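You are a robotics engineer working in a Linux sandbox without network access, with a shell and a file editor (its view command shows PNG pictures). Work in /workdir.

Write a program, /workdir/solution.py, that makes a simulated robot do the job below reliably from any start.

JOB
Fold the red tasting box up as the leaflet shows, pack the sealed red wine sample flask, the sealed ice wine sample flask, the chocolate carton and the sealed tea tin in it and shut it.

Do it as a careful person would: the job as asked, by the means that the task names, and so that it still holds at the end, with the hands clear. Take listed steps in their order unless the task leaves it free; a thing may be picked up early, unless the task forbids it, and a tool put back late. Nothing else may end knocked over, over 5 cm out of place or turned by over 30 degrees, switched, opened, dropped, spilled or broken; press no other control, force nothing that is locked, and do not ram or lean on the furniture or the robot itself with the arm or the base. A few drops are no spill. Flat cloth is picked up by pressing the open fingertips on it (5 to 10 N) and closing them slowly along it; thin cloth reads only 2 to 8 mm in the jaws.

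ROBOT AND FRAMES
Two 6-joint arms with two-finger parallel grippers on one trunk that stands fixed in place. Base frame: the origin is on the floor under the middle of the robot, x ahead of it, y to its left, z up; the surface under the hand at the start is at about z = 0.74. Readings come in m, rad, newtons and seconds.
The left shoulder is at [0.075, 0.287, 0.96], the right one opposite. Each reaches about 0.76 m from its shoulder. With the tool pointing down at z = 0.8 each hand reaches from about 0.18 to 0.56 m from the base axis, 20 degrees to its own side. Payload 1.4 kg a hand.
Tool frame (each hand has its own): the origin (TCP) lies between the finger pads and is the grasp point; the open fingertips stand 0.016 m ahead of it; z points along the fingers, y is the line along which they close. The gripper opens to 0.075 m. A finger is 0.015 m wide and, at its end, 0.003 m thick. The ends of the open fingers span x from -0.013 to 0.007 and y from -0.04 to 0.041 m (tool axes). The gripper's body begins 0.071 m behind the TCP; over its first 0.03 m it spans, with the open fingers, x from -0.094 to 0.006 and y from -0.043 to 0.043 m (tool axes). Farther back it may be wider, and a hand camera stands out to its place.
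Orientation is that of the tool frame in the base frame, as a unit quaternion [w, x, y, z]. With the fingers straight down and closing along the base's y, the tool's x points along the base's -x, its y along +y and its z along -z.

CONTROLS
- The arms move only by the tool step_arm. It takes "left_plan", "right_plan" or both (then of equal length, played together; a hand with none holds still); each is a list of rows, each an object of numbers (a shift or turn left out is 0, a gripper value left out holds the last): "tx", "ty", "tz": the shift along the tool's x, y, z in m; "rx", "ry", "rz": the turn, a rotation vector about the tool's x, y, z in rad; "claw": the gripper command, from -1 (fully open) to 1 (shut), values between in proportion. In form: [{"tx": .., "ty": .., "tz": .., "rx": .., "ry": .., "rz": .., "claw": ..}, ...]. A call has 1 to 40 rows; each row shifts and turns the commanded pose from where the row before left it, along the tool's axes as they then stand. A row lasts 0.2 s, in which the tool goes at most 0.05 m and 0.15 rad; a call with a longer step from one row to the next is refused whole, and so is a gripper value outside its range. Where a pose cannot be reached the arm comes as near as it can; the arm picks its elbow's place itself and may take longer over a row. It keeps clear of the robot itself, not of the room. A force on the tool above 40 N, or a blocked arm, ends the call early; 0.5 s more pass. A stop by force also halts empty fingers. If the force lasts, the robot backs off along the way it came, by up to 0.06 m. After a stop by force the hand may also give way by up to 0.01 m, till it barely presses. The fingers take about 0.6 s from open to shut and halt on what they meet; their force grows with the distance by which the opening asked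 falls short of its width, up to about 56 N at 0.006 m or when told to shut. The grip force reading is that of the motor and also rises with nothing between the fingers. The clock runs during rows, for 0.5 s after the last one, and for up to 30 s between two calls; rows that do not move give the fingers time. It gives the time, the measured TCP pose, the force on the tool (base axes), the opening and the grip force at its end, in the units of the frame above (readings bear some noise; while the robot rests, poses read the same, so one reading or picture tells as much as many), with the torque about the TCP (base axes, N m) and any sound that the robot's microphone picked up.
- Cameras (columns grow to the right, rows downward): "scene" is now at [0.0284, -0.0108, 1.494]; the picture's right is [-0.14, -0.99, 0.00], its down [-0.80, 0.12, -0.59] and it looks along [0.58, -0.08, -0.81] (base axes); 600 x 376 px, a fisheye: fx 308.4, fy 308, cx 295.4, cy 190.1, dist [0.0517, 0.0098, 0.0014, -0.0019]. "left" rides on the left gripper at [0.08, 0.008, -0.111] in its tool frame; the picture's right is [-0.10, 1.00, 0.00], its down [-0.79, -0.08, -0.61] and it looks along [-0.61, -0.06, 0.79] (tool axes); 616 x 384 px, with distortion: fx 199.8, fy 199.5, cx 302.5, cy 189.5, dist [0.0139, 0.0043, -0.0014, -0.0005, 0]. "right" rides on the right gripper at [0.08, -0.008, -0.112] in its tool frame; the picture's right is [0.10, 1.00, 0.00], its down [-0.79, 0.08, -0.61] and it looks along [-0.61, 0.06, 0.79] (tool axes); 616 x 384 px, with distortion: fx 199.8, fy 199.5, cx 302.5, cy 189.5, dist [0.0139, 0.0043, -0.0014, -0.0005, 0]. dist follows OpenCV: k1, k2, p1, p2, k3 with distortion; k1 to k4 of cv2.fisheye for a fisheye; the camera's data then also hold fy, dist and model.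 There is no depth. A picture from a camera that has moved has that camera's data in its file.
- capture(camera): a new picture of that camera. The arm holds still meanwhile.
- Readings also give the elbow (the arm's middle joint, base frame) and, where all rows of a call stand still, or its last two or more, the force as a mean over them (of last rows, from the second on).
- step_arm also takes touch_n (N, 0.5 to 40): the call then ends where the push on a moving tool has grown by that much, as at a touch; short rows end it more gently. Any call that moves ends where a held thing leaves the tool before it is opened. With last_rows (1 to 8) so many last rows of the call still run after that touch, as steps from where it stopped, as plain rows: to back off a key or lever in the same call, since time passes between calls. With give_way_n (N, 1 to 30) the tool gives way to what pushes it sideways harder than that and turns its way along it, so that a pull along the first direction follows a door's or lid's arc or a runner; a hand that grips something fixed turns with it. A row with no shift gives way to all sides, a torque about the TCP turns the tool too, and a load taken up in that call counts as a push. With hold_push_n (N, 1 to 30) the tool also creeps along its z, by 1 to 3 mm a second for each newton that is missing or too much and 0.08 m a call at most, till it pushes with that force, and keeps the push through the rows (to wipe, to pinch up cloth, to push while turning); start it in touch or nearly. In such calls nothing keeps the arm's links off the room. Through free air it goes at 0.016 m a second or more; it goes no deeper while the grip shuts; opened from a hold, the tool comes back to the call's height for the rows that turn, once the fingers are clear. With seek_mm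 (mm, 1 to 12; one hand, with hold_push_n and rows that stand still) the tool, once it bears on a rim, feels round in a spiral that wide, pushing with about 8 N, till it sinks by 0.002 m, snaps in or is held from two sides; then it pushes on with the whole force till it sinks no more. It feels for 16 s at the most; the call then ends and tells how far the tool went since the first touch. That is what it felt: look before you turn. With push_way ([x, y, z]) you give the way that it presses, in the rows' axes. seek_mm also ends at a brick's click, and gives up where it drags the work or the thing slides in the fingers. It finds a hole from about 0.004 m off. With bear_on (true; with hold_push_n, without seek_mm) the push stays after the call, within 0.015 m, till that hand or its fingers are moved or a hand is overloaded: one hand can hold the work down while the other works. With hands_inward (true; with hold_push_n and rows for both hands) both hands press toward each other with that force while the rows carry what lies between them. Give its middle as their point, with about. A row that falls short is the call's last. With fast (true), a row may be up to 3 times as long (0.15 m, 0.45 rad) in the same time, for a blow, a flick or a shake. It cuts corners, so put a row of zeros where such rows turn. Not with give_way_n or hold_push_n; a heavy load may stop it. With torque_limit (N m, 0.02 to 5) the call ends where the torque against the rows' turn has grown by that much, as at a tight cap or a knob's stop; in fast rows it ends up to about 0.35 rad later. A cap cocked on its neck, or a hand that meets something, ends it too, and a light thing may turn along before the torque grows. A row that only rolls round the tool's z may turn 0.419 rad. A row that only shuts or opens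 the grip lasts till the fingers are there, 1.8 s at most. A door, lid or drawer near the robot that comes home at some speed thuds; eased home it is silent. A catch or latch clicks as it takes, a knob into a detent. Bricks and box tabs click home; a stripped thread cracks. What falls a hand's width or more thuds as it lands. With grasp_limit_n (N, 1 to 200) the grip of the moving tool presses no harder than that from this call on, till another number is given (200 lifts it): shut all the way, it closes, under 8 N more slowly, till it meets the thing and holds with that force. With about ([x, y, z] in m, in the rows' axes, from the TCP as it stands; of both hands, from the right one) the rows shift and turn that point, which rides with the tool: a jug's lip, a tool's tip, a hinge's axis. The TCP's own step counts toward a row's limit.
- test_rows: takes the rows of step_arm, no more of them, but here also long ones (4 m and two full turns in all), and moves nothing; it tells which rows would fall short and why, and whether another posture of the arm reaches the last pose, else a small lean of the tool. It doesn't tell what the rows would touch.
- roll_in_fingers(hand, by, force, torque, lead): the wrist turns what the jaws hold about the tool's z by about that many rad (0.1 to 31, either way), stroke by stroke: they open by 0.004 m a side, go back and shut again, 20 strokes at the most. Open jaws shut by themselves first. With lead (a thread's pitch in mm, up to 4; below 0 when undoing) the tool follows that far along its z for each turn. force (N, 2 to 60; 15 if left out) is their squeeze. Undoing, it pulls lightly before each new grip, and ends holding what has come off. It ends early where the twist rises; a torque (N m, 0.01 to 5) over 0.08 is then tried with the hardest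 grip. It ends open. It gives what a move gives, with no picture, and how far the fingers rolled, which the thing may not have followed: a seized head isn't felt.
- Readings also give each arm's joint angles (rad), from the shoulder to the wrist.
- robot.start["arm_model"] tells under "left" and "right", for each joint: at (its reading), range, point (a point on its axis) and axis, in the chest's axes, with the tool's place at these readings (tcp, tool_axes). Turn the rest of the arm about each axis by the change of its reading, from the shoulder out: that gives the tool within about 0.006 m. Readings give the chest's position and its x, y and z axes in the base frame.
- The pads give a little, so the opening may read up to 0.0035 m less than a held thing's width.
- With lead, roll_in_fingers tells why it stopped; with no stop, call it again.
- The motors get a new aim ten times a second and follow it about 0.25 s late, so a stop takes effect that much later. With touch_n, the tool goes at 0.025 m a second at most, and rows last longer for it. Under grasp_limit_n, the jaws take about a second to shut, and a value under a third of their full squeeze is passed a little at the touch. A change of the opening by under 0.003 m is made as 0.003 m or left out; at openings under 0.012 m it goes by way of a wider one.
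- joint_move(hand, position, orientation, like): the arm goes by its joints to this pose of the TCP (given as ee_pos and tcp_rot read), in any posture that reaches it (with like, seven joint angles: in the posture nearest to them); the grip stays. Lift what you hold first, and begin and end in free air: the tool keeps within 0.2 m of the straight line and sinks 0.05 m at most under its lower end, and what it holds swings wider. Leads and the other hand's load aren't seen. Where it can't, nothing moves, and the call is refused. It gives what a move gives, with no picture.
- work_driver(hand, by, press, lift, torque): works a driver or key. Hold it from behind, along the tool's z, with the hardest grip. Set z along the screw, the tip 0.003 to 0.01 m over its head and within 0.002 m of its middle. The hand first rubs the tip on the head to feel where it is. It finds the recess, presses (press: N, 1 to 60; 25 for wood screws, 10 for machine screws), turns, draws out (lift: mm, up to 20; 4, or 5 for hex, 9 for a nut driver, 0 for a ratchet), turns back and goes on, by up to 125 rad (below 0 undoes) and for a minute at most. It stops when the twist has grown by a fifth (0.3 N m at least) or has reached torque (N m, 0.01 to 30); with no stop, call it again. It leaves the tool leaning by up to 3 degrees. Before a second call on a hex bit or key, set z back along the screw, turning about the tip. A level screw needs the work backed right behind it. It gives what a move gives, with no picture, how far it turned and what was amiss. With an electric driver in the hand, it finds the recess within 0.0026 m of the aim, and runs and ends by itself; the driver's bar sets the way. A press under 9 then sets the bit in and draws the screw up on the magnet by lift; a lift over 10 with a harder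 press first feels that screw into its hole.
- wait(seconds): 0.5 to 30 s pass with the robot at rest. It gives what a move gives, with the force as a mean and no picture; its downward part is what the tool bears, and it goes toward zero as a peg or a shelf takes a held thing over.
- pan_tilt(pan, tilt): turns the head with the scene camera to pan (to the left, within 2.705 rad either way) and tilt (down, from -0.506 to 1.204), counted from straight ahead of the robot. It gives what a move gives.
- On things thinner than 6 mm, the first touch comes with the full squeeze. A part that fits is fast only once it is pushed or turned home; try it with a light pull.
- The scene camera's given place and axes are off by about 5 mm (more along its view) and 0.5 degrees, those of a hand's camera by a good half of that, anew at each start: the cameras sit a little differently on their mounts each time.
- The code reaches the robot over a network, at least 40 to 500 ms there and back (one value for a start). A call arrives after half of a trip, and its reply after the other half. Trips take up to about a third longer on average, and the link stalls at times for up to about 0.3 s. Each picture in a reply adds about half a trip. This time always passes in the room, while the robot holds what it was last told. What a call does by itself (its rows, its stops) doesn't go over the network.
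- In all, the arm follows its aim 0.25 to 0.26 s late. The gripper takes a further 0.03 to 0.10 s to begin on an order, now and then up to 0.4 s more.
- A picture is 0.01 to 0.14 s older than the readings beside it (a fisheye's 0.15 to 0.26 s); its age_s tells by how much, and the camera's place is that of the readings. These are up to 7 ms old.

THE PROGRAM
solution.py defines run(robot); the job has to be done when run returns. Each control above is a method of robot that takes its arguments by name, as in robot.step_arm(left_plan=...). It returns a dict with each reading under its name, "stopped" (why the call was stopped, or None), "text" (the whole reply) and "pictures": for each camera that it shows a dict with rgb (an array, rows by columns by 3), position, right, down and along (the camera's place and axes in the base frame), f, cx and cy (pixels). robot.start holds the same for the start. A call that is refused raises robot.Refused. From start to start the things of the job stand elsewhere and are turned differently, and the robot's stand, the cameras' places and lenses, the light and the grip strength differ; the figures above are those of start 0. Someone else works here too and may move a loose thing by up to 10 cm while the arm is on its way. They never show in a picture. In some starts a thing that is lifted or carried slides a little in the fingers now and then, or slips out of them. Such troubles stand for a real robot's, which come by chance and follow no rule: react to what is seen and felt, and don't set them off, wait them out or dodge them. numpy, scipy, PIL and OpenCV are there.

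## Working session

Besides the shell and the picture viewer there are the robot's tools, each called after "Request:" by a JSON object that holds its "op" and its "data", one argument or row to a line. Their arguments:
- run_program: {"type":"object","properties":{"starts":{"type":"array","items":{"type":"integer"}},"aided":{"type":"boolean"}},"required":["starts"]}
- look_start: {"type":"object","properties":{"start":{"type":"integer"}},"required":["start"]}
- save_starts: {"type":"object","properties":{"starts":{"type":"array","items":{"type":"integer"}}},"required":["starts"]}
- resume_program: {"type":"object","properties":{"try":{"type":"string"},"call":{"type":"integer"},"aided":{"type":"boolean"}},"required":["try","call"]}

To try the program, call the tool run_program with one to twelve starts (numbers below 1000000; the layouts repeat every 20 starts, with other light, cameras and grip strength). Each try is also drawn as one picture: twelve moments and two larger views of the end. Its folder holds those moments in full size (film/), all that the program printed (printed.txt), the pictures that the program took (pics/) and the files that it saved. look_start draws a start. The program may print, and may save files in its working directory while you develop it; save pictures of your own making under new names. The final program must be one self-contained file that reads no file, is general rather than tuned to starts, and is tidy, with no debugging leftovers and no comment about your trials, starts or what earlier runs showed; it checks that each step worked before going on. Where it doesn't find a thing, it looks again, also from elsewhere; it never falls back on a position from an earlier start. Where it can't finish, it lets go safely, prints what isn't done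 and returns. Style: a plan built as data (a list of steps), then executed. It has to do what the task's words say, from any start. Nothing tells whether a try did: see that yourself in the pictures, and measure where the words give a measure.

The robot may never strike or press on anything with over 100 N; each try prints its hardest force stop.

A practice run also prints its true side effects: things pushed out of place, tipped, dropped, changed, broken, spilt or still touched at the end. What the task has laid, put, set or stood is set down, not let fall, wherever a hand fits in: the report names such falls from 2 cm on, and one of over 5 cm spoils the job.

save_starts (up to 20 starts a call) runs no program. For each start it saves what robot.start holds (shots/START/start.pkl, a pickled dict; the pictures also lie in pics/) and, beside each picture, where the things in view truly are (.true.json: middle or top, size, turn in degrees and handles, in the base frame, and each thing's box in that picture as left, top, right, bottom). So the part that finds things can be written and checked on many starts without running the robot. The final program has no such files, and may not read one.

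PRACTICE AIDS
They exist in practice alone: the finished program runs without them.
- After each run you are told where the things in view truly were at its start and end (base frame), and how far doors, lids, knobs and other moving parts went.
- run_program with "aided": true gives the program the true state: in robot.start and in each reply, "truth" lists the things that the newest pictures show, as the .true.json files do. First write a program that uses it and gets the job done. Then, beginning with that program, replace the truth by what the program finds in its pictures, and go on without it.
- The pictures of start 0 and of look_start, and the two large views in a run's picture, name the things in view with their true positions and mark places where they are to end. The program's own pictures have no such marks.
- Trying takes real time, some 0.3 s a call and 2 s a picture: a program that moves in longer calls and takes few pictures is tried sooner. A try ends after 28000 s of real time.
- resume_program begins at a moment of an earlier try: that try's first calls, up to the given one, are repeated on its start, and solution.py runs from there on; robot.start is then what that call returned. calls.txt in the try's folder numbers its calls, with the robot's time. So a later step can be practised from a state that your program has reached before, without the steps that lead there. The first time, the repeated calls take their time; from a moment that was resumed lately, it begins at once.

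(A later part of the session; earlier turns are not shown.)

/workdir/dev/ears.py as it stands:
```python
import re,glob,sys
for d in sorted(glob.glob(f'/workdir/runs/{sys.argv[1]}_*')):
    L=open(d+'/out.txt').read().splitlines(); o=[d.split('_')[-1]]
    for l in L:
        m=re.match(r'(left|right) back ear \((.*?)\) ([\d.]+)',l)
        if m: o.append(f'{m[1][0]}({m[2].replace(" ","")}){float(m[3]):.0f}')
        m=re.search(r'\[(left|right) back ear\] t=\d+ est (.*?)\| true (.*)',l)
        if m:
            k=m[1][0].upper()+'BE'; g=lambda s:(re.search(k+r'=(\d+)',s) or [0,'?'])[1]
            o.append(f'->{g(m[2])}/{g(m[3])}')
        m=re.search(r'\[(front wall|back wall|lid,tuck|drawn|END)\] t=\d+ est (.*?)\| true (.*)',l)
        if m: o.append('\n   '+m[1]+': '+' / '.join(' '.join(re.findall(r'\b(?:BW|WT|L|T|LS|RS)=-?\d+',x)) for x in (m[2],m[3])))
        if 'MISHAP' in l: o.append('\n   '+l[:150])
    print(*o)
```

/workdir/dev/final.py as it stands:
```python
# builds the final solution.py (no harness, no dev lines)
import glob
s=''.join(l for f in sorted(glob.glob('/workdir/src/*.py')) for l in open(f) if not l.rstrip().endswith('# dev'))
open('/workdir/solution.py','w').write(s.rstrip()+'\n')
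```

Request:
{"op": "run_program", "data": {
  "starts": [133,153,134,121],
  "aided": true
}}

```text
start 133: the program ran to its end; ended at 894 s after 431 calls; force stops 0; side effects: none; picture: runs/058_start133/film.png
truly, at the start (base frame, m): red tasting box middle [0.441, -0.067, 0.741], turned -57.0 degrees; sealed red wine sample flask middle [0.291, 0.151, 0.75], turned -84.0 degrees; red tasting box inside top [0.442, -0.066, 0.742], turned -57.0 degrees; sealed ice wine sample flask middle [0.463, 0.182, 0.75], turned -120.0 degrees; chocolate carton middle [0.388, -0.386, 0.75], turned -143.0 degrees; sealed tea tin middle [0.483, -0.329, 0.751], turned 63.0 degrees; red tasting box inner wall middle [0.318, -0.146, 0.741], turned to -0.0 degrees (shut 90.0, open 0.0); red tasting box wall top middle [0.341, -0.131, 0.741], turned to -0.0 degrees (shut 90.0, open 0.0); red tasting box front wall middle [0.365, -0.116, 0.741], turned to -0.0 degrees (shut 90.0, open 0.0); red tasting box right front ear middle [0.436, -0.227, 0.741], turned to -0.0 degrees (shut 90.0, open 0.0); red tasting box left front ear middle [0.293, -0.005, 0.741], turned to -0.0 degrees (shut 90.0, open 0.0); red tasting box left side middle [0.37, 0.044, 0.741], turned to 0.0 degrees (shut 90.0, open 0.0); red tasting box right side middle [0.513, -0.178, 0.741], turned to 0.0 degrees (shut 90.0, open 0.0); red tasting box left back ear middle [0.446, 0.093, 0.741], turned to 0.0 degrees (shut 90.0, open 0.0); red tasting box back wall middle [0.518, -0.018, 0.741], turned to -0.0 degrees (shut 90.0, open 0.0); red tasting box right back ear middle [0.588, -0.129, 0.741], turned to 0.0 degrees (shut 90.0, open 0.0)
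truly, at the end (base frame, m): red tasting box middle [0.319, -0.008, 0.741], turned -89.0 degrees; red tasting box left lid wing middle [0.319, 0.095, 0.773], turned to 88.0 degrees (shut 90.0, open 0.0); red tasting box left side middle [0.317, 0.098, 0.767], turned to 89.4 degrees (shut 90.0, open 0.0); red tasting box right lid wing middle [0.324, -0.11, 0.773], turned to 90.1 degrees (shut 90.0, open 0.0); red tasting box right side middle [0.322, -0.114, 0.767], turned to 89.4 degrees (shut 90.0, open 0.0); red tasting box right front ear middle [0.259, -0.086, 0.767], turned to 89.6 degrees (shut 90.0, open 0.0); red tasting box left front ear middle [0.255, 0.068, 0.767], turned to 89.6 degrees (shut 90.0, open 0.0); red tasting box lid middle [0.325, -0.008, 0.793], turned to 92.5 degrees (shut 90.0, open 0.0); red tasting box wall top middle [0.257, -0.009, 0.793], turned to 92.4 degrees (shut 90.0, open 0.0); red tasting box lid flap middle [0.263, -0.009, 0.77], turned to 87.3 degrees (shut 90.0, open 0.0); red tasting box inner wall middle [0.26, -0.009, 0.767], turned to 86.9 degrees (shut 90.0, open 0.0); red tasting box front wall middle [0.255, -0.01, 0.767], turned to 89.5 degrees (shut 90.0, open 0.0); red tasting box back wall middle [0.385, -0.006, 0.767], turned to 87.7 degrees (shut 90.0, open 0.0)
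truly, parts that move: red tasting box inner wall turns from 90 (shut) to 0 (open) degrees: -0 at the start, -0 to 106.5 on the way, 86.9 at the end; red tasting box wall top turns from 90 (shut) to 0 (open) degrees: -0 at the start, -0 to 101.8 on the way, 92.4 at the end; red tasting box front wall turns from 90 (shut) to 0 (open) degrees: -0 at the start, -0 to 90.5 on the way, 89.5 at the end; red tasting box right front ear turns from 90 (shut) to 0 (open) degrees: -0 at the start, -5.7 to 149.2 on the way, 89.6 at the end; red tasting box left front ear turns from 90 (shut) to 0 (open) degrees: -0 at the start, -4.2 to 147.9 on the way, 89.6 at the end; red tasting box left side turns from 90 (shut) to 0 (open) degrees: 0 at the start, 0 to 139.7 on the way, 89.4 at the end; red tasting box right side turns from 90 (shut) to 0 (open) degrees: 0 at the start, 0 to 140.4 on the way, 89.4 at the end; red tasting box left back ear turns from 90 (shut) to 0 (open) degrees: 0 at the start, -4.2 to 149.8 on the way, 89.5 at the end

start 153: the program ran to its end; ended at 921 s after 432 calls; force stops 0; side effects: none; picture: runs/058_start153/film.png
truly, at the start (base frame, m): red tasting box middle [0.441, -0.067, 0.741], turned -57.0 degrees; sealed red wine sample flask middle [0.291, 0.151, 0.75], turned -84.0 degrees; red tasting box inside top [0.442, -0.066, 0.742], turned -57.0 degrees; sealed ice wine sample flask middle [0.463, 0.182, 0.75], turned -120.0 degrees; chocolate carton middle [0.388, -0.386, 0.75], turned -143.0 degrees; sealed tea tin middle [0.483, -0.329, 0.751], turned 63.0 degrees; red tasting box inner wall middle [0.318, -0.146, 0.741], turned to -0.0 degrees (shut 90.0, open 0.0); red tasting box wall top middle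 [0.341, -0.131, 0.741], turned to -0.0 degrees (shut 90.0, open 0.0); red tasting box front wall middle [0.365, -0.116, 0.741], turned to -0.0 degrees (shut 90.0, open 0.0); red tasting box left front ear middle [0.293, -0.005, 0.741], turned to -0.0 degrees (shut 90.0, open 0.0); red tasting box left side middle [0.37, 0.044, 0.741], turned to 0.0 degrees (shut 90.0, open 0.0); red tasting box right front ear middle [0.436, -0.227, 0.741], turned to -0.0 degrees (shut 90.0, open 0.0); red tasting box left back ear middle [0.446, 0.093, 0.741], turned to 0.0 degrees (shut 90.0, open 0.0); red tasting box right side middle [0.513, -0.178, 0.741], turned to 0.0 degrees (shut 90.0, open 0.0); red tasting box back wall middle [0.518, -0.018, 0.741], turned to -0.0 degrees (shut 90.0, open 0.0); red tasting box left lid wing middle [0.528, 0.134, 0.741], turned to 0.0 degrees (shut 90.0, open 0.0)
truly, at the end (base frame, m): red tasting box middle [0.32, -0.004, 0.741], turned -91.0 degrees; red tasting box left lid wing middle [0.324, 0.099, 0.775], turned to 88.8 degrees (shut 90.0, open 0.0); red tasting box right lid wing middle [0.32, -0.107, 0.775], turned to 89.1 degrees (shut 90.0, open 0.0); red tasting box left side middle [0.322, 0.102, 0.767], turned to 89.4 degrees (shut 90.0, open 0.0); red tasting box right side middle [0.318, -0.11, 0.767], turned to 89.4 degrees (shut 90.0, open 0.0); red tasting box left front ear middle [0.259, 0.074, 0.767], turned to 89.6 degrees (shut 90.0, open 0.0); red tasting box right front ear middle [0.256, -0.08, 0.767], turned to 89.6 degrees (shut 90.0, open 0.0); red tasting box lid middle [0.326, -0.004, 0.794], turned to 91.3 degrees (shut 90.0, open 0.0); red tasting box wall top middle [0.258, -0.003, 0.793], turned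 to 91.8 degrees (shut 90.0, open 0.0); red tasting box lid flap middle [0.264, -0.003, 0.773], turned to 88.4 degrees (shut 90.0, open 0.0); red tasting box inner wall middle [0.26, -0.003, 0.767], turned to 87.4 degrees (shut 90.0, open 0.0); red tasting box front wall middle [0.255, -0.003, 0.767], turned to 89.5 degrees (shut 90.0, open 0.0); red tasting box back wall middle [0.386, -0.005, 0.767], turned to 87.6 degrees (shut 90.0, open 0.0)
truly, parts that move: red tasting box inner wall turns from 90 (shut) to 0 (open) degrees: -0 at the start, -0 to 106.9 on the way, 87.4 at the end; red tasting box wall top turns from 90 (shut) to 0 (open) degrees: -0 at the start, -0 to 102.5 on the way, 91.8 at the end; red tasting box front wall turns from 90 (shut) to 0 (open) degrees: -0 at the start, -0 to 90.5 on the way, 89.5 at the end; red tasting box left front ear turns from 90 (shut) to 0 (open) degrees: -0 at the start, -6 to 148 on the way, 89.6 at the end; red tasting box left side turns from 90 (shut) to 0 (open) degrees: 0 at the start, 0 to 140.6 on the way, 89.4 at the end; red tasting box right front ear turns from 90 (shut) to 0 (open) degrees: -0 at the start, -6.7 to 149 on the way, 89.6 at the end; red tasting box left back ear turns from 90 (shut) to 0 (open) degrees: 0 at the start, -6 to 149.8 on the way, 89.5 at the end; red tasting box right side turns from 90 (shut) to 0 (open) degrees: 0 at the start, 0 to 141 on the way, 89.4 at the end

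start 134: the program ran to its end; ended at 849 s after 421 calls; force stops 0; side effects: none; picture: runs/058_start134/film.png
truly, at the start (base frame, m): red tasting box middle [0.43, 0.129, 0.741], turned -115.0 degrees; sealed red wine sample flask middle [0.359, 0.327, 0.751], turned 158.0 degrees; red tasting box inside top [0.431, 0.129, 0.742], turned -115.0 degrees; sealed ice wine sample flask middle [0.491, 0.336, 0.75], turned -90.0 degrees; chocolate carton middle [0.321, -0.166, 0.75], turned 57.0 degrees; sealed tea tin middle [0.443, -0.15, 0.751], turned -154.0 degrees; red tasting box inner wall middle [0.297, 0.192, 0.741], turned to 0.0 degrees (shut 90.0, open 0.0); red tasting box wall top middle [0.322, 0.18, 0.741], turned to 0.0 degrees (shut 90.0, open 0.0); red tasting box left front ear middle [0.404, 0.287, 0.741], turned to 0.0 degrees (shut 90.0, open 0.0); red tasting box front wall middle [0.348, 0.168, 0.741], turned to -0.0 degrees (shut 90.0, open 0.0); red tasting box right front ear middle [0.291, 0.049, 0.741], turned to -0.0 degrees (shut 90.0, open 0.0); red tasting box right side middle [0.373, 0.01, 0.741], turned to -0.0 degrees (shut 90.0, open 0.0); red tasting box left side middle [0.487, 0.248, 0.741], turned to 0.0 degrees (shut 90.0, open 0.0); red tasting box right back ear middle [0.454, -0.029, 0.741], turned to 0.0 degrees (shut 90.0, open 0.0); red tasting box left back ear middle [0.568, 0.209, 0.741], turned to 0.0 degrees (shut 90.0, open 0.0); red tasting box back wall middle [0.512, 0.09, 0.741], turned to 0.0 degrees (shut 90.0, open 0.0)
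truly, at the end (base frame, m): red tasting box left lid wing middle [0.341, 0.107, 0.771], turned to 88.0 degrees (shut 90.0, open 0.0); red tasting box left side middle [0.339, 0.11, 0.767], turned to 89.5 degrees (shut 90.0, open 0.0); red tasting box right side middle [0.339, -0.103, 0.767], turned to 89.5 degrees (shut 90.0, open 0.0); red tasting box right lid wing middle [0.341, -0.099, 0.771], turned to 90.2 degrees (shut 90.0, open 0.0); red tasting box left front ear middle [0.276, 0.08, 0.767], turned to 89.6 degrees (shut 90.0, open 0.0); red tasting box right front ear middle [0.276, -0.074, 0.767], turned to 89.6 degrees (shut 90.0, open 0.0); red tasting box lid middle [0.344, 0.003, 0.791], turned to 94.1 degrees (shut 90.0, open 0.0); red tasting box wall top middle [0.276, 0.003, 0.793], turned to 93.8 degrees (shut 90.0, open 0.0); red tasting box lid flap middle [0.282, 0.003, 0.766], turned to 85.8 degrees (shut 90.0, open 0.0); red tasting box inner wall middle [0.279, 0.003, 0.767], turned to 85.4 degrees (shut 90.0, open 0.0); red tasting box front wall middle [0.274, 0.003, 0.767], turned to 89.5 degrees (shut 90.0, open 0.0); red tasting box back wall middle [0.404, 0.003, 0.767], turned to 88.0 degrees (shut 90.0, open 0.0)
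truly, parts that move: red tasting box inner wall turns from 90 (shut) to 0 (open) degrees: 0 at the start, 0 to 106.6 on the way, 85.4 at the end; red tasting box wall top turns from 90 (shut) to 0 (open) degrees: 0 at the start, 0 to 102.8 on the way, 93.8 at the end; red tasting box left front ear turns from 90 (shut) to 0 (open) degrees: 0 at the start, -5.9 to 149.6 on the way, 89.6 at the end; red tasting box front wall turns from 90 (shut) to 0 (open) degrees: -0 at the start, -0 to 90.5 on the way, 89.5 at the end; red tasting box right front ear turns from 90 (shut) to 0 (open) degrees: -0 at the start, -7.2 to 148.9 on the way, 89.6 at the end; red tasting box right side turns from 90 (shut) to 0 (open) degrees: -0 at the start, -0 to 141.2 on the way, 89.5 at the end; red tasting box left side turns from 90 (shut) to 0 (open) degrees: 0 at the start, 0 to 140.6 on the way, 89.5 at the end; red tasting box right back ear turns from 90 (shut) to 0 (open) degrees: 0 at the start, -7.2 to 149.9 on the way, 89.5 at the end

start 121: the program ran to its end; ended at 1066 s after 449 calls; force stops 0; side effects: none; picture: runs/058_start121/film.png
truly, at the start (base frame, m): red tasting box middle [0.452, -0.095, 0.741], turned -100.0 degrees; sealed red wine sample flask middle [0.329, 0.117, 0.75], turned -95.0 degrees; red tasting box inside top [0.453, -0.095, 0.742], turned -100.0 degrees; sealed ice wine sample flask middle [0.548, 0.11, 0.75], turned 118.0 degrees; chocolate carton middle [0.534, -0.315, 0.75], turned -83.0 degrees; sealed tea tin middle [0.347, -0.439, 0.751], turned -121.0 degrees; red tasting box left front ear middle [0.386, 0.051, 0.741], turned to -0.0 degrees (shut 90.0, open 0.0); red tasting box inner wall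 middle [0.307, -0.068, 0.741], turned to -0.0 degrees (shut 90.0, open 0.0); red tasting box wall top middle [0.335, -0.073, 0.741], turned to -0.0 degrees (shut 90.0, open 0.0); red tasting box front wall middle [0.363, -0.078, 0.741], turned to -0.0 degrees (shut 90.0, open 0.0); red tasting box left side middle [0.476, 0.035, 0.741], turned to 0.0 degrees (shut 90.0, open 0.0); red tasting box right front ear middle [0.338, -0.208, 0.741], turned to -0.0 degrees (shut 90.0, open 0.0); red tasting box left back ear middle [0.564, 0.018, 0.741], turned to 0.0 degrees (shut 90.0, open 0.0); red tasting box back wall middle [0.541, -0.111, 0.741], turned to -0.0 degrees (shut 90.0, open 0.0); red tasting box right side middle [0.428, -0.225, 0.741], turned to 0.0 degrees (shut 90.0, open 0.0)
truly, at the end (base frame, m): red tasting box left lid wing middle [0.33, 0.088, 0.772], turned to 88.1 degrees (shut 90.0, open 0.0); red tasting box left side middle [0.327, 0.091, 0.767], turned to 89.7 degrees (shut 90.0, open 0.0); red tasting box right lid wing middle [0.332, -0.118, 0.772], turned to 89.2 degrees (shut 90.0, open 0.0); red tasting box right side middle [0.329, -0.121, 0.767], turned to 89.7 degrees (shut 90.0, open 0.0); red tasting box left front ear middle [0.265, 0.061, 0.767], turned to 89.6 degrees (shut 90.0, open 0.0); red tasting box right front ear middle [0.266, -0.093, 0.767], turned to 89.6 degrees (shut 90.0, open 0.0); red tasting box lid middle [0.334, -0.015, 0.792], turned to 93.2 degrees (shut 90.0, open 0.0); red tasting box wall top middle [0.266, -0.016, 0.793], turned to 96.1 degrees (shut 90.0, open 0.0); red tasting box lid flap middle [0.272, -0.016, 0.769], turned to 86.6 degrees (shut 90.0, open 0.0); red tasting box inner wall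 middle [0.269, -0.016, 0.767], turned to 83.1 degrees (shut 90.0, open 0.0); red tasting box front wall middle [0.263, -0.016, 0.767], turned to 89.5 degrees (shut 90.0, open 0.0); red tasting box back wall middle [0.394, -0.015, 0.767], turned to 87.7 degrees (shut 90.0, open 0.0)
truly, parts that move: red tasting box left front ear turns from 90 (shut) to 0 (open) degrees: -0 at the start, -4.5 to 148.6 on the way, 89.6 at the end; red tasting box inner wall turns from 90 (shut) to 0 (open) degrees: -0 at the start, -0 to 103.5 on the way, 83.1 at the end; red tasting box wall top turns from 90 (shut) to 0 (open) degrees: -0 at the start, -0 to 102.7 on the way, 96.1 at the end; red tasting box front wall turns from 90 (shut) to 0 (open) degrees: -0 at the start, -0 to 90.5 on the way, 89.5 at the end; red tasting box left side turns from 90 (shut) to 0 (open) degrees: 0 at the start, 0 to 139.9 on the way, 89.7 at the end; red tasting box right front ear turns from 90 (shut) to 0 (open) degrees: -0 at the start, -3.7 to 149.3 on the way, 89.6 at the end; red tasting box left back ear turns from 90 (shut) to 0 (open) degrees: 0 at the start, -4.5 to 149.6 on the way, 89.5 at the end; red tasting box back wall turns from 90 (shut) to 0 (open) degrees: -0 at the start, -1.7 to 90.5 on the way, 87.7 at the end
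```

```bash
cd /workdir && python3 dev/final.py; python3 dev/ears.py 058; for s in 133 153; do echo == $s; awk '/fold the tuck/{p=1} p' runs/058_start$s/out.txt | grep -v '^OFF' | sed -E 's/(FW|IW|LFE|RFE|WT|LS|RS)=[0-9]+ //g' | cut -c1-170; done
```

```text
start121 l(0,-8)150 ->89/88 r(0,0)138 ->82/81 r(180,0)151 ->90/89 
   front wall: LS=82 RS=83 / LS=83 RS=83 
   back wall: BW=35 LS=91 RS=91 WT=90 / BW=36 LS=92 RS=92 WT=96 
   #235 MISHAP the red wine flask does not go down 
   lid,tuck: BW=39 L=22 LS=91 RS=91 T=64 WT=83 / LS=90 RS=90 WT=96 
   lid,tuck: BW=38 L=21 LS=91 RS=91 T=64 WT=83 / LS=90 RS=91 WT=96 
   drawn: BW=91 L=48 LS=91 RS=91 T=64 WT=82 / BW=90 L=48 LS=90 RS=90 T=64 WT=96 
   END: BW=88 L=91 LS=91 RS=91 T=80 WT=81 / BW=88 L=93 LS=90 RS=90 T=87 WT=96
start133 l(0,0)150 ->88/88 r(0,0)144 ->85/84 r(180,0)151 ->91/90 
   front wall: LS=82 RS=80 / LS=83 RS=83 
   back wall: BW=36 LS=90 RS=90 WT=90 / BW=36 LS=92 RS=92 WT=92 
   lid,tuck: BW=38 L=24 LS=91 RS=90 T=63 WT=84 / LS=90 RS=89 WT=92 
   lid,tuck: BW=43 L=13 LS=91 RS=90 T=63 WT=84 / LS=90 RS=91 WT=92 
   drawn: BW=91 L=50 LS=91 RS=90 T=62 WT=83 / BW=90 L=51 LS=89 RS=89 T=63 WT=92 
   END: BW=88 L=91 LS=91 RS=90 T=84 WT=83 / BW=88 L=92 LS=89 RS=89 T=87 WT=92
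start134 l(0,0)147 ->87/86 r(0,0)150 ->89/88 
   front wall: LS=83 RS=83 / LS=83 RS=84 
   back wall: BW=35 LS=90 RS=92 WT=90 / LS=92 RS=92 WT=94 
   lid,tuck: BW=42 L=14 LS=90 RS=92 T=66 WT=81 / LS=91 RS=90 WT=94 
   lid,tuck: BW=45 L=4 LS=90 RS=92 T=69 WT=81 / BW=37 LS=91 RS=91 WT=94 
   drawn: BW=93 L=46 LS=90 RS=92 T=67 WT=79 / BW=90 L=48 LS=89 RS=90 T=64 WT=94 
   END: BW=88 L=91 LS=90 RS=92 T=87 WT=79 / BW=88 L=94 LS=90 RS=90 T=86 WT=94
start153 l(0,0)150 ->89/88 r(0,0)144 ->85/84 r(180,0)151 ->90/89 
   front wall: LS=83 RS=83 / LS=83 RS=83 
   back wall: BW=36 LS=90 RS=90 WT=90 / BW=36 LS=92 RS=92 WT=92 
   lid,tuck: BW=38 L=24 LS=91 RS=90 T=63 WT=86 / LS=90 RS=90 WT=92 
   lid,tuck: BW=50 L=4 LS=91 RS=90 T=74 WT=85 / LS=90 RS=90 WT=92 
   drawn: BW=90 L=51 LS=91 RS=90 T=61 WT=85 / BW=90 L=51 LS=89 RS=89 T=63 WT=92 
   END: BW=88 L=90 LS=91 RS=90 T=88 WT=84 / BW=88 L=91 LS=89 RS=89 T=88 WT=92
== 133
== #374 fold the tuck in 
tuck 131 (45, 15) 110.0 25
#376 fold_lid_flap l -32,96,53 e -7,0,2 F -1,-1,8 w0 | L=22 LBE=88 LW=90 RW=90 T=-5 B335,-2,741,-1,0
#379 fold_lid_flap r 176,-16,157 e -2,-1,0 F -1,0,0 w46 | L=22 LBE=88 LW=90 RW=90 T=-5 B335,-2,741,-1,0
#380 pinch r 163,-16,159 e -2,-1,-5 F -6,-2,0 w1 | L=35 LBE=88 LW=90 RW=90 T=20 B335,-2,741,-1,0
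#381 fold_lid_flap r 142,-16,140 e 2,-1,-9 F 1,-1,1 w1 | BW=32 L=28 LBE=88 RW=90 T=108 B335,-1,741,-1,0
#383 fold_lid_flap r 148,-16,156 e -1,-1,-8 F -1,-1,-1 w1 | L=25 LBE=89 LW=90 RW=90 T=67 B335,-1,742,0,1
#384 fold_lid_flap r 9,-16,177 e 4,-1,-3 F 2,-2,2 w1 | L=35 LBE=89 LW=90 RW=90 T=46 B335,-1,741,-1,0
#386 fold_lid_flap r 141,-18,158 e -1,-3,-6 F -3,-2,-1 w1 | L=24 LBE=89 LW=90 RW=90 T=69 B335,-1,742,-1,0
#387 fold_lid_flap r 126,-48,185 e 3,1,-2 F -2,0,1 w24 | L=24 LBE=88 LW=90 RW=90 T=63 B335,-1,741,-1,0
#391 [lid,tuck] t=792 est BW=38 L=24 LBE=88 LW=88 RBE=90 RW=88 T=63 B341,-2,0 | true LBE=88 LW=90 RBE=89 RW=90 B334,-1,741,-1,0
== #391 raise the back wall 
left wing 124 (50, 25) 94.0 88
#393 fold_lid_flap r -23,-96,49 e 2,0,-2 F -1,-1,10 w0 | L=24 LBE=88 LW=90 RBE=89 T=63 B334,-1,741,-1,0
#396 fold_lid_flap l 121,101,115 e -1,-1,1 F 0,0,0 w46 | L=24 LBE=88 LW=90 RBE=89 T=63 B334,-1,741,-1,0
#397 pinch l 122,102,115 e 0,-1,1 F 0,0,1 w1 | L=24 LBE=88 LW=88 RBE=89 T=62 B335,-2,741,-1,0
#398 fold_lid_flap l 95,99,121 e 0,-1,-2 F 3,-2,0 w1 | L=31 LBE=88 LW=92 RBE=89 T=58 B333,-8,741,1,0
#400 fold_lid_flap l 95,102,121 e -1,-1,-2 F 1,-2,0 w1 | L=30 LBE=88 LW=87 RBE=89 T=58 B333,-8,741,1,0
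#401 fold_lid_flap l 30,97,126 e 1,-4,1 F 1,-2,2 w1 | L=21 LBE=89 LW=89 RBE=89 RW=90 T=58 B333,-8,741,1,0
#403 fold_lid_flap l 114,102,116 e -3,0,-2 F -2,2,0 w1 | L=25 LBE=88 LW=87 RBE=89 T=58 B333,-8,741,1,0
#404 fold_lid_flap l 96,103,153 e 2,-1,-3 F 0,1,-1 w24 | L=25 LBE=88 LW=87 RBE=89 T=58 B333,-8,741,1,0
#408 [lid,tuck] t=827 est BW=43 L=13 LBE=88 LW=82 RBE=90 RW=88 T=63 B339,-8,2 | true LBE=88 LW=87 RBE=89 RW=90 B333,-8,741,1,0
== #408 spread the sides 
#411 spread_sides l -22,92,76 e -2,1,-4 F 0,0,-1 w0 r -21,-91,76 e -1,0,-4 F 0,0,-1 w0 | BW=37 LBE=88 LW=87 RBE=89 RW=90 B333,-8,741,1,0
== #411 shut the lid 
#414 shut_lid l 155,9,109 e 1,-1,4 F 0,-1,1 w75 | BW=37 L=25 LBE=88 LW=87 RBE=89 RW=90 T=60 B333,-8,741,1,0
#416 descend l -41,10,116 e 3,0,0 F -1,0,0 w75 r -10,-200,129 e 1,-1,-1 F 0,0,0 w75 | BW=90 L=51 LW=87 RW=90 T=63 B333,-8,741,1,0
#418 [drawn] t=852 est BW=91 L=50 LBE=88 LW=84 RBE=90 RW=88 T=62 B340,-9,1 | true BW=90 L=51 LW=87 RW=90 T=63 B333,-8,741,1,0
#419 shut_lid r 89,10,14 e 5,-1,4 F -1,-1,0 w0 | BW=90 L=51 LBE=90 LW=87 RBE=90 RW=90 T=63 B333,-8,741,1,0
#421 shut_lid r 66,13,1 e 4,-3,-1 F 2,-1,9 w0 | BW=90 L=51 LBE=90 LW=87 RBE=90 T=63 B330,-8,741,0,0
#422 descend l -42,9,110 e -4,-1,0 F -2,0,1 w50 r 66,13,1 e 4,-3,-1 F 1,-2,11 w0 | BW=90 L=61 LBE=90 LW=88 RBE=90 T=63 B330,-8,741,0,0
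#423 descend l -30,11,60 e -4,1,1 F -3,3,5 w54 r 66,13,0 e 4,-3,-2 F 1,-2,9 w0 | BW=90 L=84 LBE=90 LW=88 RBE=90 T=107 B330,-8,741,0,0
#424 descend l -43,7,59 e 6,-3,4 F 1,-1,3 w75 r 66,13,1 e 4,-3,-1 F 1,-1,9 w0 | BW=90 L=89 LBE=90 LW=88 RBE=90 T=91 B320,-8,741,1,0
#426 shut_lid r -12,-198,125 e -1,3,-5 F 2,2,0 w75 | BW=90 L=90 LBE=90 LW=88 RW=90 T=90 B319,-8,741,1,0
#427 shut_lid l -51,14,199 e -2,4,-6 F 0,-2,-1 w75 | L=92 LW=88 RBE=90 RW=90 T=87 B319,-8,741,1,0
#431 REVISED T 90->52
#431 [lid,tuck,left wing,right wing] t=894 est BW=88 L=91 LBE=88 LW=81 RBE=90 RW=91 T=84 B326,-7,2 | true BW=88 L=92 LW=88 RW=90 T=87 B319,-8,741,1,0
items 
#431 [END] t=894 est BW=88 L=91 LBE=88 LW=81 RBE=90 RW=91 T=84 B326,-7,2 | true BW=88 L=92 LW=88 RW=90 T=87 B319,-8,741,1,0
== 153
== #376 fold the tuck in 
tuck 131 (45, 15) 110.0 25
#378 fold_lid_flap l -25,94,52 e 0,-2,1 F 0,1,9 w0 | BW=41 L=21 LBE=88 LW=90 RW=89 T=-6 B335,-4,741,-2,0
#380 fold_lid_flap r 177,-16,158 e 0,-1,0 F -5,0,0 w46 | BW=41 L=21 LBE=88 LW=90 RW=89 T=-6 B335,-4,741,-2,0
#381 pinch r 162,-16,160 e -3,-1,-5 F -8,-1,-2 w1 | BW=35 L=28 LBE=88 LW=90 RW=89 T=22 B335,-4,741,-2,0
#382 fold_lid_flap r 142,-16,141 e 2,-1,-8 F 2,-2,-2 w1 | BW=32 L=29 LBE=88 LW=90 RW=89 T=107 B335,-4,741,-2,0
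#384 fold_lid_flap r 148,-15,156 e -1,0,-8 F -1,-2,-1 w1 | BW=35 L=25 LBE=89 LW=90 RW=89 T=67 B335,-4,742,-2,1
#385 fold_lid_flap r 8,-15,176 e 3,0,-3 F 2,-2,0 w1 | BW=76 L=34 LBE=89 LW=90 RW=89 T=45 B335,-4,741,-2,0
#387 fold_lid_flap r 141,-17,159 e -1,-2,-6 F -2,-2,0 w1 | BW=39 L=24 LBE=89 LW=90 RW=89 T=69 B335,-4,742,-2,0
#388 fold_lid_flap r 121,-46,180 e -1,3,-7 F 2,1,0 w24 | BW=38 L=24 LBE=88 LW=90 RW=89 T=63 B335,-4,741,-2,0
#392 [lid,tuck] t=817 est BW=38 L=24 LBE=89 LW=88 RBE=90 RW=88 T=63 B339,-3,-2 | true LBE=88 LW=90 RBE=89 RW=89 B334,-3,741,-2,0
== #392 raise the back wall 
left wing 124 (50, 25) 94.0 88
#394 fold_lid_flap r -24,-95,49 e 1,1,-2 F -1,0,10 w0 | L=24 LBE=88 LW=90 RBE=89 T=63 B334,-3,741,-2,0
#397 fold_lid_flap l 121,100,116 e 0,-3,2 F -3,1,0 w46 | L=23 LBE=88 LW=90 RBE=89 T=63 B334,-3,741,-2,0
#398 pinch l 122,101,114 e 1,-1,0 F 0,-1,1 w1 | L=24 LBE=88 LW=89 RBE=89 T=61 B334,-4,741,-3,0
#399 fold_lid_flap l 99,98,123 e 3,-2,-1 F 3,-3,0 w1 | L=26 LBE=88 LW=95 RBE=89 T=52 B334,-4,741,-3,0
#401 fold_lid_flap l 98,101,122 e 3,-2,-1 F 2,-2,0 w1 | L=26 LBE=88 LW=89 RBE=89 T=52 B334,-4,741,-3,0
#402 fold_lid_flap l 33,99,127 e 4,-2,1 F 2,-1,0 w1 | L=16 LBE=89 LW=93 RBE=89 RW=89 T=52 B334,-4,741,-3,0
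#404 fold_lid_flap l 118,102,117 e 1,-1,0 F -3,4,-2 w1 | L=21 LBE=88 LW=89 RBE=89 T=52 B334,-4,741,-3,0
#405 fold_lid_flap l 97,101,154 e 3,-3,-2 F 4,-1,0 w24 | L=21 LBE=88 LW=89 RBE=89 T=52 B334,-4,741,-3,0
#409 [lid,tuck] t=853 est BW=50 L=4 LBE=89 LW=82 RBE=90 RW=87 T=74 B339,-4,-2 | true LBE=88 LW=89 RBE=89 RW=89 B334,-4,741,-3,0
== #409 spread the sides 
#412 spread_sides l -19,89,77 e 1,-2,-3 F -1,1,0 w0 r -24,-92,74 e -4,-1,-6 F 0,-1,0 w0 | LBE=88 LW=89 RBE=89 RW=89 B334,-5,741,-2,0
== #412 shut the lid 
#415 shut_lid l 155,6,113 e 2,-4,5 F 1,0,0 w75 | BW=39 L=22 LBE=88 LW=89 RBE=89 RW=89 T=61 B334,-5,741,-2,0
#417 descend l -39,8,115 e 5,-2,0 F -3,1,0 w75 r -15,-194,126 e -2,2,-4 F 1,0,0 w75 | BW=90 L=51 LW=89 RW=89 T=63 B334,-5,741,-2,0
#419 [drawn] t=878 est BW=90 L=51 LBE=89 LW=86 RBE=90 RW=88 T=61 B340,-6,-2 | true BW=90 L=51 LW=89 RW=89 T=63 B334,-5,741,-2,0
#420 shut_lid r 87,9,13 e 3,-2,3 F 1,0,0 w0 | BW=90 L=51 LBE=90 LW=89 RBE=90 RW=89 T=63 B334,-5,741,-2,0
#422 shut_lid r 65,14,1 e 3,-3,-1 F -5,-3,11 w0 | BW=90 L=51 LBE=90 LW=89 RBE=90 T=63 B331,-4,741,-3,0
#423 descend l -42,9,110 e -4,-1,1 F -1,0,2 w50 r 65,14,2 e 3,-3,0 F -1,-2,10 w0 | BW=90 L=61 LBE=90 LW=89 RBE=90 T=63 B331,-4,741,-3,0
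#424 descend l -31,12,60 e -5,2,1 F -6,5,6 w52 r 65,14,2 e 3,-3,0 F 0,-2,11 w0 | BW=90 L=84 LBE=90 LW=89 RBE=90 T=107 B331,-4,741,-3,0
#425 descend l -39,6,59 e 9,-4,4 F -1,3,6 w75 r 65,14,2 e 3,-3,0 F 0,-2,11 w0 | BW=90 L=89 LBE=90 LW=89 RBE=90 T=91 B320,-4,741,-1,0
#427 shut_lid r -13,-196,125 e 0,4,-5 F 2,0,-1 w75 | BW=90 L=90 LBE=90 LW=89 RW=89 T=91 B320,-4,741,-1,0
#428 shut_lid l -52,11,198 e -4,1,-7 F 0,2,-2 w75 | L=91 LW=89 RBE=90 RW=89 T=88 B320,-4,741,-1,0
#432 REVISED T 90->52
#432 [lid,tuck,left wing,right wing] t=920 est BW=88 L=90 LBE=89 LW=88 RBE=90 RW=90 T=88 B326,-4,-1 | true BW=88 L=91 LW=89 RW=89 T=88 B320,-4,741,-1,0
items 
#432 [END] t=920 est BW=88 L=90 LBE=89 LW=88 RBE=90 RW=90 T=88 B326,-4,-1 | true BW=88 L=91 LW=89 RW=89 T=88 B320,-4,741,-1,0
```

```bash
cd /workdir; sed -n 60,289p src/d_see.py; cat dev/lib.py dev/pics.py
```

```text
    Gives where one was found and how far out."""
    steps = np.arange(-radius - 2.5, radius + 2.6, 0.5)
    colours = sample(rgb, pixels[:, None] + steps[:, None] * normals[:, None])
    red, card = redness(colours), is_card(colours)
    inner, outer = card[:, :-10], card[:, 10:]
    fall = red[:, 4:-6] - red[:, 6:-4]
    dip = np.minimum(red[:, 1:-9], red[:, 9:-1]) - red[:, 5:-5]
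    strength = np.maximum(np.where(against_card[:, None], dip, fall), 0)
    score = strength * (inner & (outer == against_card[:, None])) / (red[:, :-10] + 20)
    rows, best = np.arange(len(pixels)), score.argmax(1)
    near = np.clip(best[:, None] + np.arange(-3, 4), 0, score.shape[1] - 1)
    weights = strength[rows[:, None], near] + 1e-6
    return score[rows, best] > 0.12, (steps[5:-5][near] * weights).sum(1) / weights.sum(1)


class Belief:
    """A Kalman filter over the errors of arms and cameras, the box's place and the angles of its creases."""

    ERRORS = {'left': slice(0, 24), 'right': slice(24, 48), 'scene': slice(48, 54)}
    JITTER, PLACE, ANGLES = slice(54, 60), slice(60, 63), slice(63, None)

    def __init__(self, arms):
        self.arms = arms
        spread = np.r_[ARM_SPREAD, ARM_SPREAD, [6] * 3, [0.01] * 3, np.ones(9), [0.3] * len(CREASES)]
        self.x, self.P = np.zeros(len(spread)), np.diag(spread ** 2)

    def assume(self, part, value, spread):
        """Start anew on a part of the state."""
        index = np.atleast_1d(np.arange(len(self.x))[part])
        self.x[index] = value
        self.P[index, :] = self.P[:, index] = 0
        self.P[index, index] = np.square(spread)

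    def expect(self, crease, angle, spread=5):
        self.assume(self.ANGLES.start + CREASES.index(crease), angle, spread)

    def loosen(self, shift):
        """The box may have slid by about this much."""
        self.assume(self.PLACE, self.place, [shift, shift, shift / 2])

    @property
    def angles(self):
        return dict(zip(CREASES, self.x[self.ANGLES]))

    @property
    def place(self):
        """The box's x, y and yaw."""
        return self.x[self.PLACE].copy()

    @property
    def box(self):
        """Origin and axes of the box frame."""
        x, y, yaw = self.place
        return vec(x, y, TABLE), turn(UP, yaw)

    def error(self, hand, q):
        """The pose as read, and the shift and turn from there to the true one."""
        tip, R, effects = self.arms[hand].error_effects(q)
        twist = effects[:, :18] @ self.x[self.ERRORS[hand]][:18]
        return tip, R, twist[:3], matrix(twist[3:])

    def tool(self, hand, q):
        """The true tip and tool axes."""
        tip, R, shift, twist = self.error(hand, q)
        return tip + shift, twist @ R

    def balls(self, hand, q, width):
        arm, zeroed, (tip, R) = self.arms[hand], q + self.x[self.ERRORS[hand]][:6], self.tool(hand, q)
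        (near_tip, near_R, *_), balls = arm.pose(zeroed), arm.balls(zeroed, width)
        balls[:, :3] = (balls[:, :3] - near_tip) @ near_R @ R.T + tip
        return balls

    def joints(self, hand, tip, R, q):
        """The joint readings near q at which the tool truly has this pose, and by how much they miss it."""
        for _ in range(2):
            shift, twist = self.error(hand, q)[2:]
            q, miss = self.arms[hand].solve(tip - shift, twist.T @ R, q)
        return q, miss

    def in_box(self, points):
        """Points or balls of the base frame, in the box frame."""
        origin, axes = self.box
        points = np.array(points, float)
        points[..., :3] = (points[..., :3] - origin) @ axes
        return points

    def view(self, shot):
        """The shot as a View, and how its camera shifts and turns in the box frame with the state."""
        picture, camera = shot.picture, shot.camera
        eye = 1000 * np.array(picture['position'])
        pivot, _, effects = self.arms[camera].error_effects(shot.q[camera]) if camera in HANDS else (eye, 0, np.eye(6))
        H = np.zeros((6, len(self.x)))
        H[:, self.ERRORS[camera]], H[:, self.JITTER] = effects, np.eye(6)
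        twist = H @ self.x
        lever = matrix(twist[3:]) @ (eye - pivot)
        origin, axes = self.box
        eye = pivot + twist[:3] + lever - origin
        H[:3] += np.cross(H[3:].T, lever).T
        H[:, self.PLACE] = -np.c_[np.eye(6)[:, :2], np.radians(np.r_[np.cross(UP, eye), UP])]
        camera_axes = np.array([picture[k] for k in ('right', 'down', 'along')]).T
        view = View(picture, eye @ axes, axes.T @ matrix(twist[3:]) @ camera_axes, self.box)
        return view, np.vstack([axes.T @ H[:3], axes.T @ H[3:]])

    def match(self, shot, radius):
        """Compare the rims that should show with the picture. Gives their panels, which were found, how many
        pixels off, and how they move in the picture with the state."""
        view, H = self.view(shot)
        places = placed(self.angles)
        turns, shifts = (np.array(column)[RIM_PANEL] for column in zip(*places.values()))
        points, out = np.einsum('nij,nj->ni', turns, RIM) + shifts, np.einsum('nij,nj->ni', turns, RIM_OUT)
        face, reach = turns[:, :, 2], np.linalg.norm(points - view.eye, axis=1)
        rays = (points - view.eye) / reach[:, None]
        facing = (rays * face).sum(1)
        across = np.cross(np.cross(face, out), rays) * np.sign(facing)[:, None]
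        across /= np.linalg.norm(across, axis=1)[:, None] + 1e-9
        pixel = (reach / view.picture['f'])[:, None]
        behind = [np.isfinite(first_hit(places, view.eye, points + across * (1 + n * pixel))) for n in (2, 5)]
        edge_shows = RIM_CUT & (-(rays * out).sum(1) * CARD > 0.4 * pixel[:, 0])
        use = (first_hit(places, view.eye, points) > 1 - 2 / reach) & (np.abs(facing) * 45 > 4 * pixel[:, 0])
        use &= (behind[0] == behind[1]) & (~behind[0] | (edge_shows & (points[:, 2] > 8)))
        use[use] = view.shows(points[use], self.in_box(shot.balls(self)))
        if not use.any():
            return RIM_PANEL[use], use[use], np.zeros(0), np.zeros((0, len(self.x)))
        points = (points - face * (np.sign(facing) * ~behind[0] * CARD / 2)[:, None])[use]
        pixels = view.project(points)
        slopes = np.stack([view.project(points + 0.1 * axis) - pixels for axis in np.eye(3)], -1) / 0.1
        normals = np.einsum('nij,nj->ni', slopes, np.cross(face, out)[use]) @ [[0, 1], [-1, 0]]
        normals *= (np.sign(np.einsum('ni,nij,nj->n', normals, slopes, across[use]))
                    / np.linalg.norm(normals, axis=1))[:, None]
        found, off = find_edges(shot.rgb, pixels, normals, behind[0][use], radius)
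        gain = np.einsum('ni,nij->nj', normals, slopes)
        J = -np.c_[gain, np.cross(points - view.eye, gain)] @ H
        for k, name in enumerate(CREASES):
            R, shift = places[name]
            swing = np.cross(R @ np.cross(PANELS[name].out, UP), points - R @ PANELS[name].hinge - shift)
            J[:, self.ANGLES.start + k] = np.radians((gain * swing).sum(1)) * MOVED_BY[RIM_PANEL[use], k]
        return RIM_PANEL[use], found, off, J

    def fit(self, shot, radius, guess):
        """Correct the state by a shot. Gives, for each panel, how many rim points should show and how many do."""
        self.assume(self.JITTER, 0, [0.5] * 3 + [0.003 if shot.camera in HANDS else 0.0005] * 3)
        before, prior, self.x = self.x, np.linalg.inv(self.P), guess
        while True:
            panels, found, off, J = self.match(shot, round(radius))
            step = np.zeros(len(before))
            for scale in (radius / 2, radius / 4, radius / 6, radius / 6):
                weighted = J.T * (found / (1 + ((off - J @ step) / scale) ** 2))
                information = prior + weighted @ J
                step = np.linalg.solve(information, weighted @ off + prior @ (before - self.x))
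            self.x = self.x + step
            if radius <= 3:
                break
            radius *= 0.65
        P = np.linalg.inv(information)
        self.P = (P + P.T) / 2
        agree = found & (np.abs(off - J @ step) < 1.3)
        return {name: (int((panels == k).sum()), int(agree[panels == k].sum())) for k, name in enumerate(PANELS)}

    def update(self, shot, radius, tries=8):
        """Fit a shot, from several first guesses if need be. A poor fit changes nothing and gives None."""
        x, P, best = self.x, self.P, (0, None)
        for guess in [x, *np.random.default_rng(0).multivariate_normal(x, P, tries - 1)]:
            self.x, self.P = x.copy(), P.copy()
            counts = self.fit(shot, radius, guess)
            expected, seen = np.sum(list(counts.values()), 0)
            if seen / (expected + 10) > best[0]:
                best = (seen / (expected + 10), counts, self.x, self.P)
            if best[0] > 0.85:
                break
        counts, self.x, self.P = best[1:] if best[0] > 0.55 else (None, x, P)
        return counts

    def cover(self, shot, postures):
        """For each posture (angles of some creases), how much more red than else the box would cover in a shot."""
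        view = self.view(shot)[0]
        points = SPACE[view.shows(SPACE, self.in_box(shot.balls(self)))]
        red = np.where(is_card(sample(shot.rgb, view.project(points)[None]))[0], 1, -1)
        return np.array([red @ np.isfinite(first_hit(placed({**self.angles, **posture}), view.eye, points))
                         for posture in postures])

    def revise(self, shots, postures):
        """Take on the posture that covers the red best, if it is far from the present one. Tells whether it was."""
        angles = self.angles
        change = np.array([max(abs(angles[crease] - a) for crease, a in posture.items()) for posture in postures])
        best = np.argmax(sum(self.cover(shot, postures) for shot in shots) - 0.1 * change)
        if change[best] > 12:
            for crease, angle in postures[best].items():
                self.expect(crease, angle, 7)
        return change[best] > 12

    def search(self, shot, span, turns):
        """Move the box to where it covers the most red and the least else, within span and over these turns.
        A raised lid may stand otherwise than thought, so then only the tray counts, with no red before or beside it."""
        view, cell, raised = self.view(shot)[0], 4, self.angles['back wall'] > 12
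        counted = ~(raised & MOVED_BY[FACE_PANEL, CREASES.index('back wall')])
        half = 420 // cell
        ticks = cell * np.arange(-half - span // cell, half + span // cell + 1)
        ground = np.stack(np.meshgrid(ticks, ticks, [0.0], indexing='ij'), -1)[:, :, 0]
        red = is_card(sample(shot.rgb, view.project(ground))).astype(np.uint8)
        if raised and red.any():
            patch = max(cv2.findContours(red, cv2.RETR_EXTERNAL, cv2.CHAIN_APPROX_SIMPLE)[0], key=cv2.contourArea)
            cv2.fillConvexPoly(red, cv2.convexHull(patch), 1)
        red = cv2.blur(np.float32((2.0 * red - 1) * view.shows(ground, self.in_box(shot.balls(self)))), (3, 3))
        axes, shifts = (np.array(column)[FACE_PANEL] for column in zip(*placed(self.angles).values()))
        best = (-np.inf,)
        for yaw in turns:
            rays = (np.einsum('nij,nj->ni', axes, FACE) + shifts)[counted] @ turn(UP, yaw).T - view.eye
            cells = np.round((view.eye - rays * view.eye[2] / rays[:, 2:])[:, :2] / cell).astype(int) + half
            shape = np.zeros((2 * half + 1,) * 2, np.float32)
            shape[tuple(np.clip(cells, 0, 2 * half).T)] = 1
            shape = cv2.erode(cv2.dilate(shape, np.ones((7, 7))), np.ones((5, 5)))
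            if raised:
                shape = 2 * shape - cv2.dilate(shape, np.ones((9, 17)), anchor=(8, 0))
            _, score, _, (column, row) = cv2.minMaxLoc(cv2.matchTemplate(red, shape, cv2.TM_CCORR))
            best = max(best, (score, row - span // cell, column - span // cell, yaw))
        self.x[self.PLACE] += self.box[1] @ vec(best[1] * cell, best[2] * cell, best[3])
        self.loosen(10)


class Shot:
    """A picture with the joint readings and grip widths of its moment."""

    def __init__(self, camera, picture, q, widths):
        self.camera, self.picture, self.q, self.widths = camera, picture, q, widths
        self.rgb = picture['rgb'].astype(np.float32)

    def balls(self, belief):
        return np.vstack([belief.balls(hand, self.q[hand], self.widths[hand]) for hand in HANDS])


import glob,pickle,sys,json,time,copy
for _f in sorted(glob.glob('/workdir/src/*.py')): exec(compile(open(_f).read(),_f,'exec'))
np.set_printoptions(suppress=True,linewidth=200,precision=2)
def start(n): return pickle.load(open(f'/workdir/shots/{n}/start.pkl','rb'))
def truth(n):
    T={}
    for f in glob.glob(f'/workdir/shots/{n}/pics/*.true.json'):
        j=json.load(open(f))
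        for t in (j if isinstance(j,list) else j.get('things',j)): T[t['name']]=t
    return T
def arms(st): return {h:Arm(st['arm_model'][h],np.array(st['chest position'])) for h in HANDS}
def mkshot(cam,pic,read): return Shot(cam,pic,{h:np.array(read[h+'_joint angles'])[JOINTS] for h in HANDS},{h:1000*read[h+'_gripper_width'] for h in HANDS})
def total(r): return tuple(np.sum(list(r.values()),0).tolist())
def draw(b,shot,z=2,text=''):
    im=cv2.resize(np.ascontiguousarray(shot.picture['rgb'][...,::-1]),None,fx=z,fy=z,interpolation=cv2.INTER_CUBIC); v=b.view(shot)[0]; pl=placed(b.angles)
    T,S=(np.array(c)[RIM_PANEL] for c in zip(*pl.values())); P=np.einsum('nij,nj->ni',T,RIM)+S
    ok=(first_hit(pl,v.eye,P)>1-2/np.linalg.norm(P-v.eye,axis=1))&v.shows(P,b.in_box(shot.balls(b)))
    for p in v.project(P[ok]): cv2.circle(im,tuple(int(round(a*16)) for a in (p+.5)*z-.5),10,(0,255,0),-1,cv2.LINE_AA,4)
    if shot.camera!='scene': im=np.ascontiguousarray(im[::-1,::-1])
    cv2.putText(im,text,(4,16),0,0.5,(255,255,0),1); return im
def sheet(ims,cols,scale=1,name='/workdir/view/a.jpg'):
    H=max(i.shape[0] for i in ims); W=max(i.shape[1] for i in ims); ims=[np.pad(i,((0,H-i.shape[0]),(0,W-i.shape[1]),(0,0))) for i in ims]
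    ims+=[ims[0]*0]*(-len(ims)%cols); S=np.vstack([np.hstack(ims[i:i+cols]) for i in range(0,len(ims),cols)])
    cv2.imwrite(name,cv2.resize(S,None,fx=scale,fy=scale,interpolation=cv2.INTER_AREA),[1,90])
NAMES={'red wine flask':'sealed red wine sample flask','ice wine flask':'sealed ice wine sample flask','chocolate carton':'chocolate carton','tea tin':'sealed tea tin'}
def ortho(b,sh,c,yaw,z,half=(70,45),res=0.5):
    v=b.view(sh)[0]; g=np.mgrid[half[0]:-half[0]:-res,half[1]:-half[1]:-res,0:1].transpose(1,2,3,0)[:,:,0]
    P=g@turn(UP,yaw).T+vec(c[0],c[1],TABLE+z); return np.ascontiguousarray(sample(sh.rgb,v.project(b.in_box(P)))[...,::-1].astype(np.uint8))
def itemdata():
    for d in sorted(glob.glob('/workdir/runs/023_*')):
        n=int(d[-3:]); L=pickle.load(open(d+'/log.pkl','rb')); k=max(i for i,l in enumerate(L) if 'x1' in l)
        b=Belief(arms(start(n%20))); b.x=L[k]['x1'].copy(); b.x[54:60]=0; b.P=L[k+1]['P']
        hov={nm:Shot(*L[k+1+i]['shot']) for nm,i in zip(NAMES,(0,6,1,7)) if k+1+i<len(L)}
        b.table,b.leaflet=survey_table(b,Shot(*L[0]['shot']))
        yield n,b,Shot(*L[0]['shot']),hov,truth(n%20),L[k+1:]
def load(run,call):
    d=pickle.loads(pickle.load(open(glob.glob(f'/workdir/runs/{run}*/states.pkl')[0],'rb'))[call]); A={}
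    for h in HANDS: A[h]=Arm.__new__(Arm); A[h].__dict__.update(d['arms'][h])
    b=Belief(A); b.__dict__.update(d['belief']); d.update(arms=A,belief=b,aim={h:Aim(*a) for h,a in d['aim'].items()})
    g=Rig.__new__(Rig); g.__dict__.update(d); g.say=print; return g
def logs(run): return pickle.load(open(glob.glob(f'/workdir/runs/{run}*/log.pkl')[0],'rb'))
def states(d):
    return pickle.load(open(f'/workdir/runs/{d}/states.pkl','rb'))
def rigof(blob):
    d=pickle.loads(blob); A={}
    for h in HANDS: A[h]=Arm.__new__(Arm); A[h].__dict__.update(d['arms'][h])
    b=Belief(A); b.__dict__.update(d['belief']); d.update(arms=A,belief=b,aim={h:Aim(*a) for h,a in d['aim'].items()})
    g=Rig.__new__(Rig); g.__dict__.update(d); g.say=print; return g
def runs(n): return [d.split('/')[-1] for d in sorted(glob.glob(f'/workdir/runs/{n}_*'))]
# pics.py RUN cols scale sel  (sel: python slice or list of call numbers)
exec(open('/workdir/dev/lib.py').read())
d=sorted(glob.glob(f'/workdir/runs/{sys.argv[1]}*/'))[-1]; L=pickle.load(open(d+'log.pkl','rb')); sel=sys.argv[4]
L=eval(f'L[{sel}]') if ':' in sel else [l for l in L if l['call'] in eval(f'[{sel}]')]
b=Belief(arms(start(11))); ims=[]
for l in L:
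    b.x=l.get('x1',l['x']); sh=Shot(*l['shot']); t=f"#{l['call']} {sh.camera} {total(l['counts']) if l.get('counts') else ''}"
    if len(sys.argv)>5: b.x=b.x.copy(); b.x[61]+=5000
    ims.append(draw(b,sh,float(sys.argv[3]),t))
sheet(ims,int(sys.argv[2]))
```

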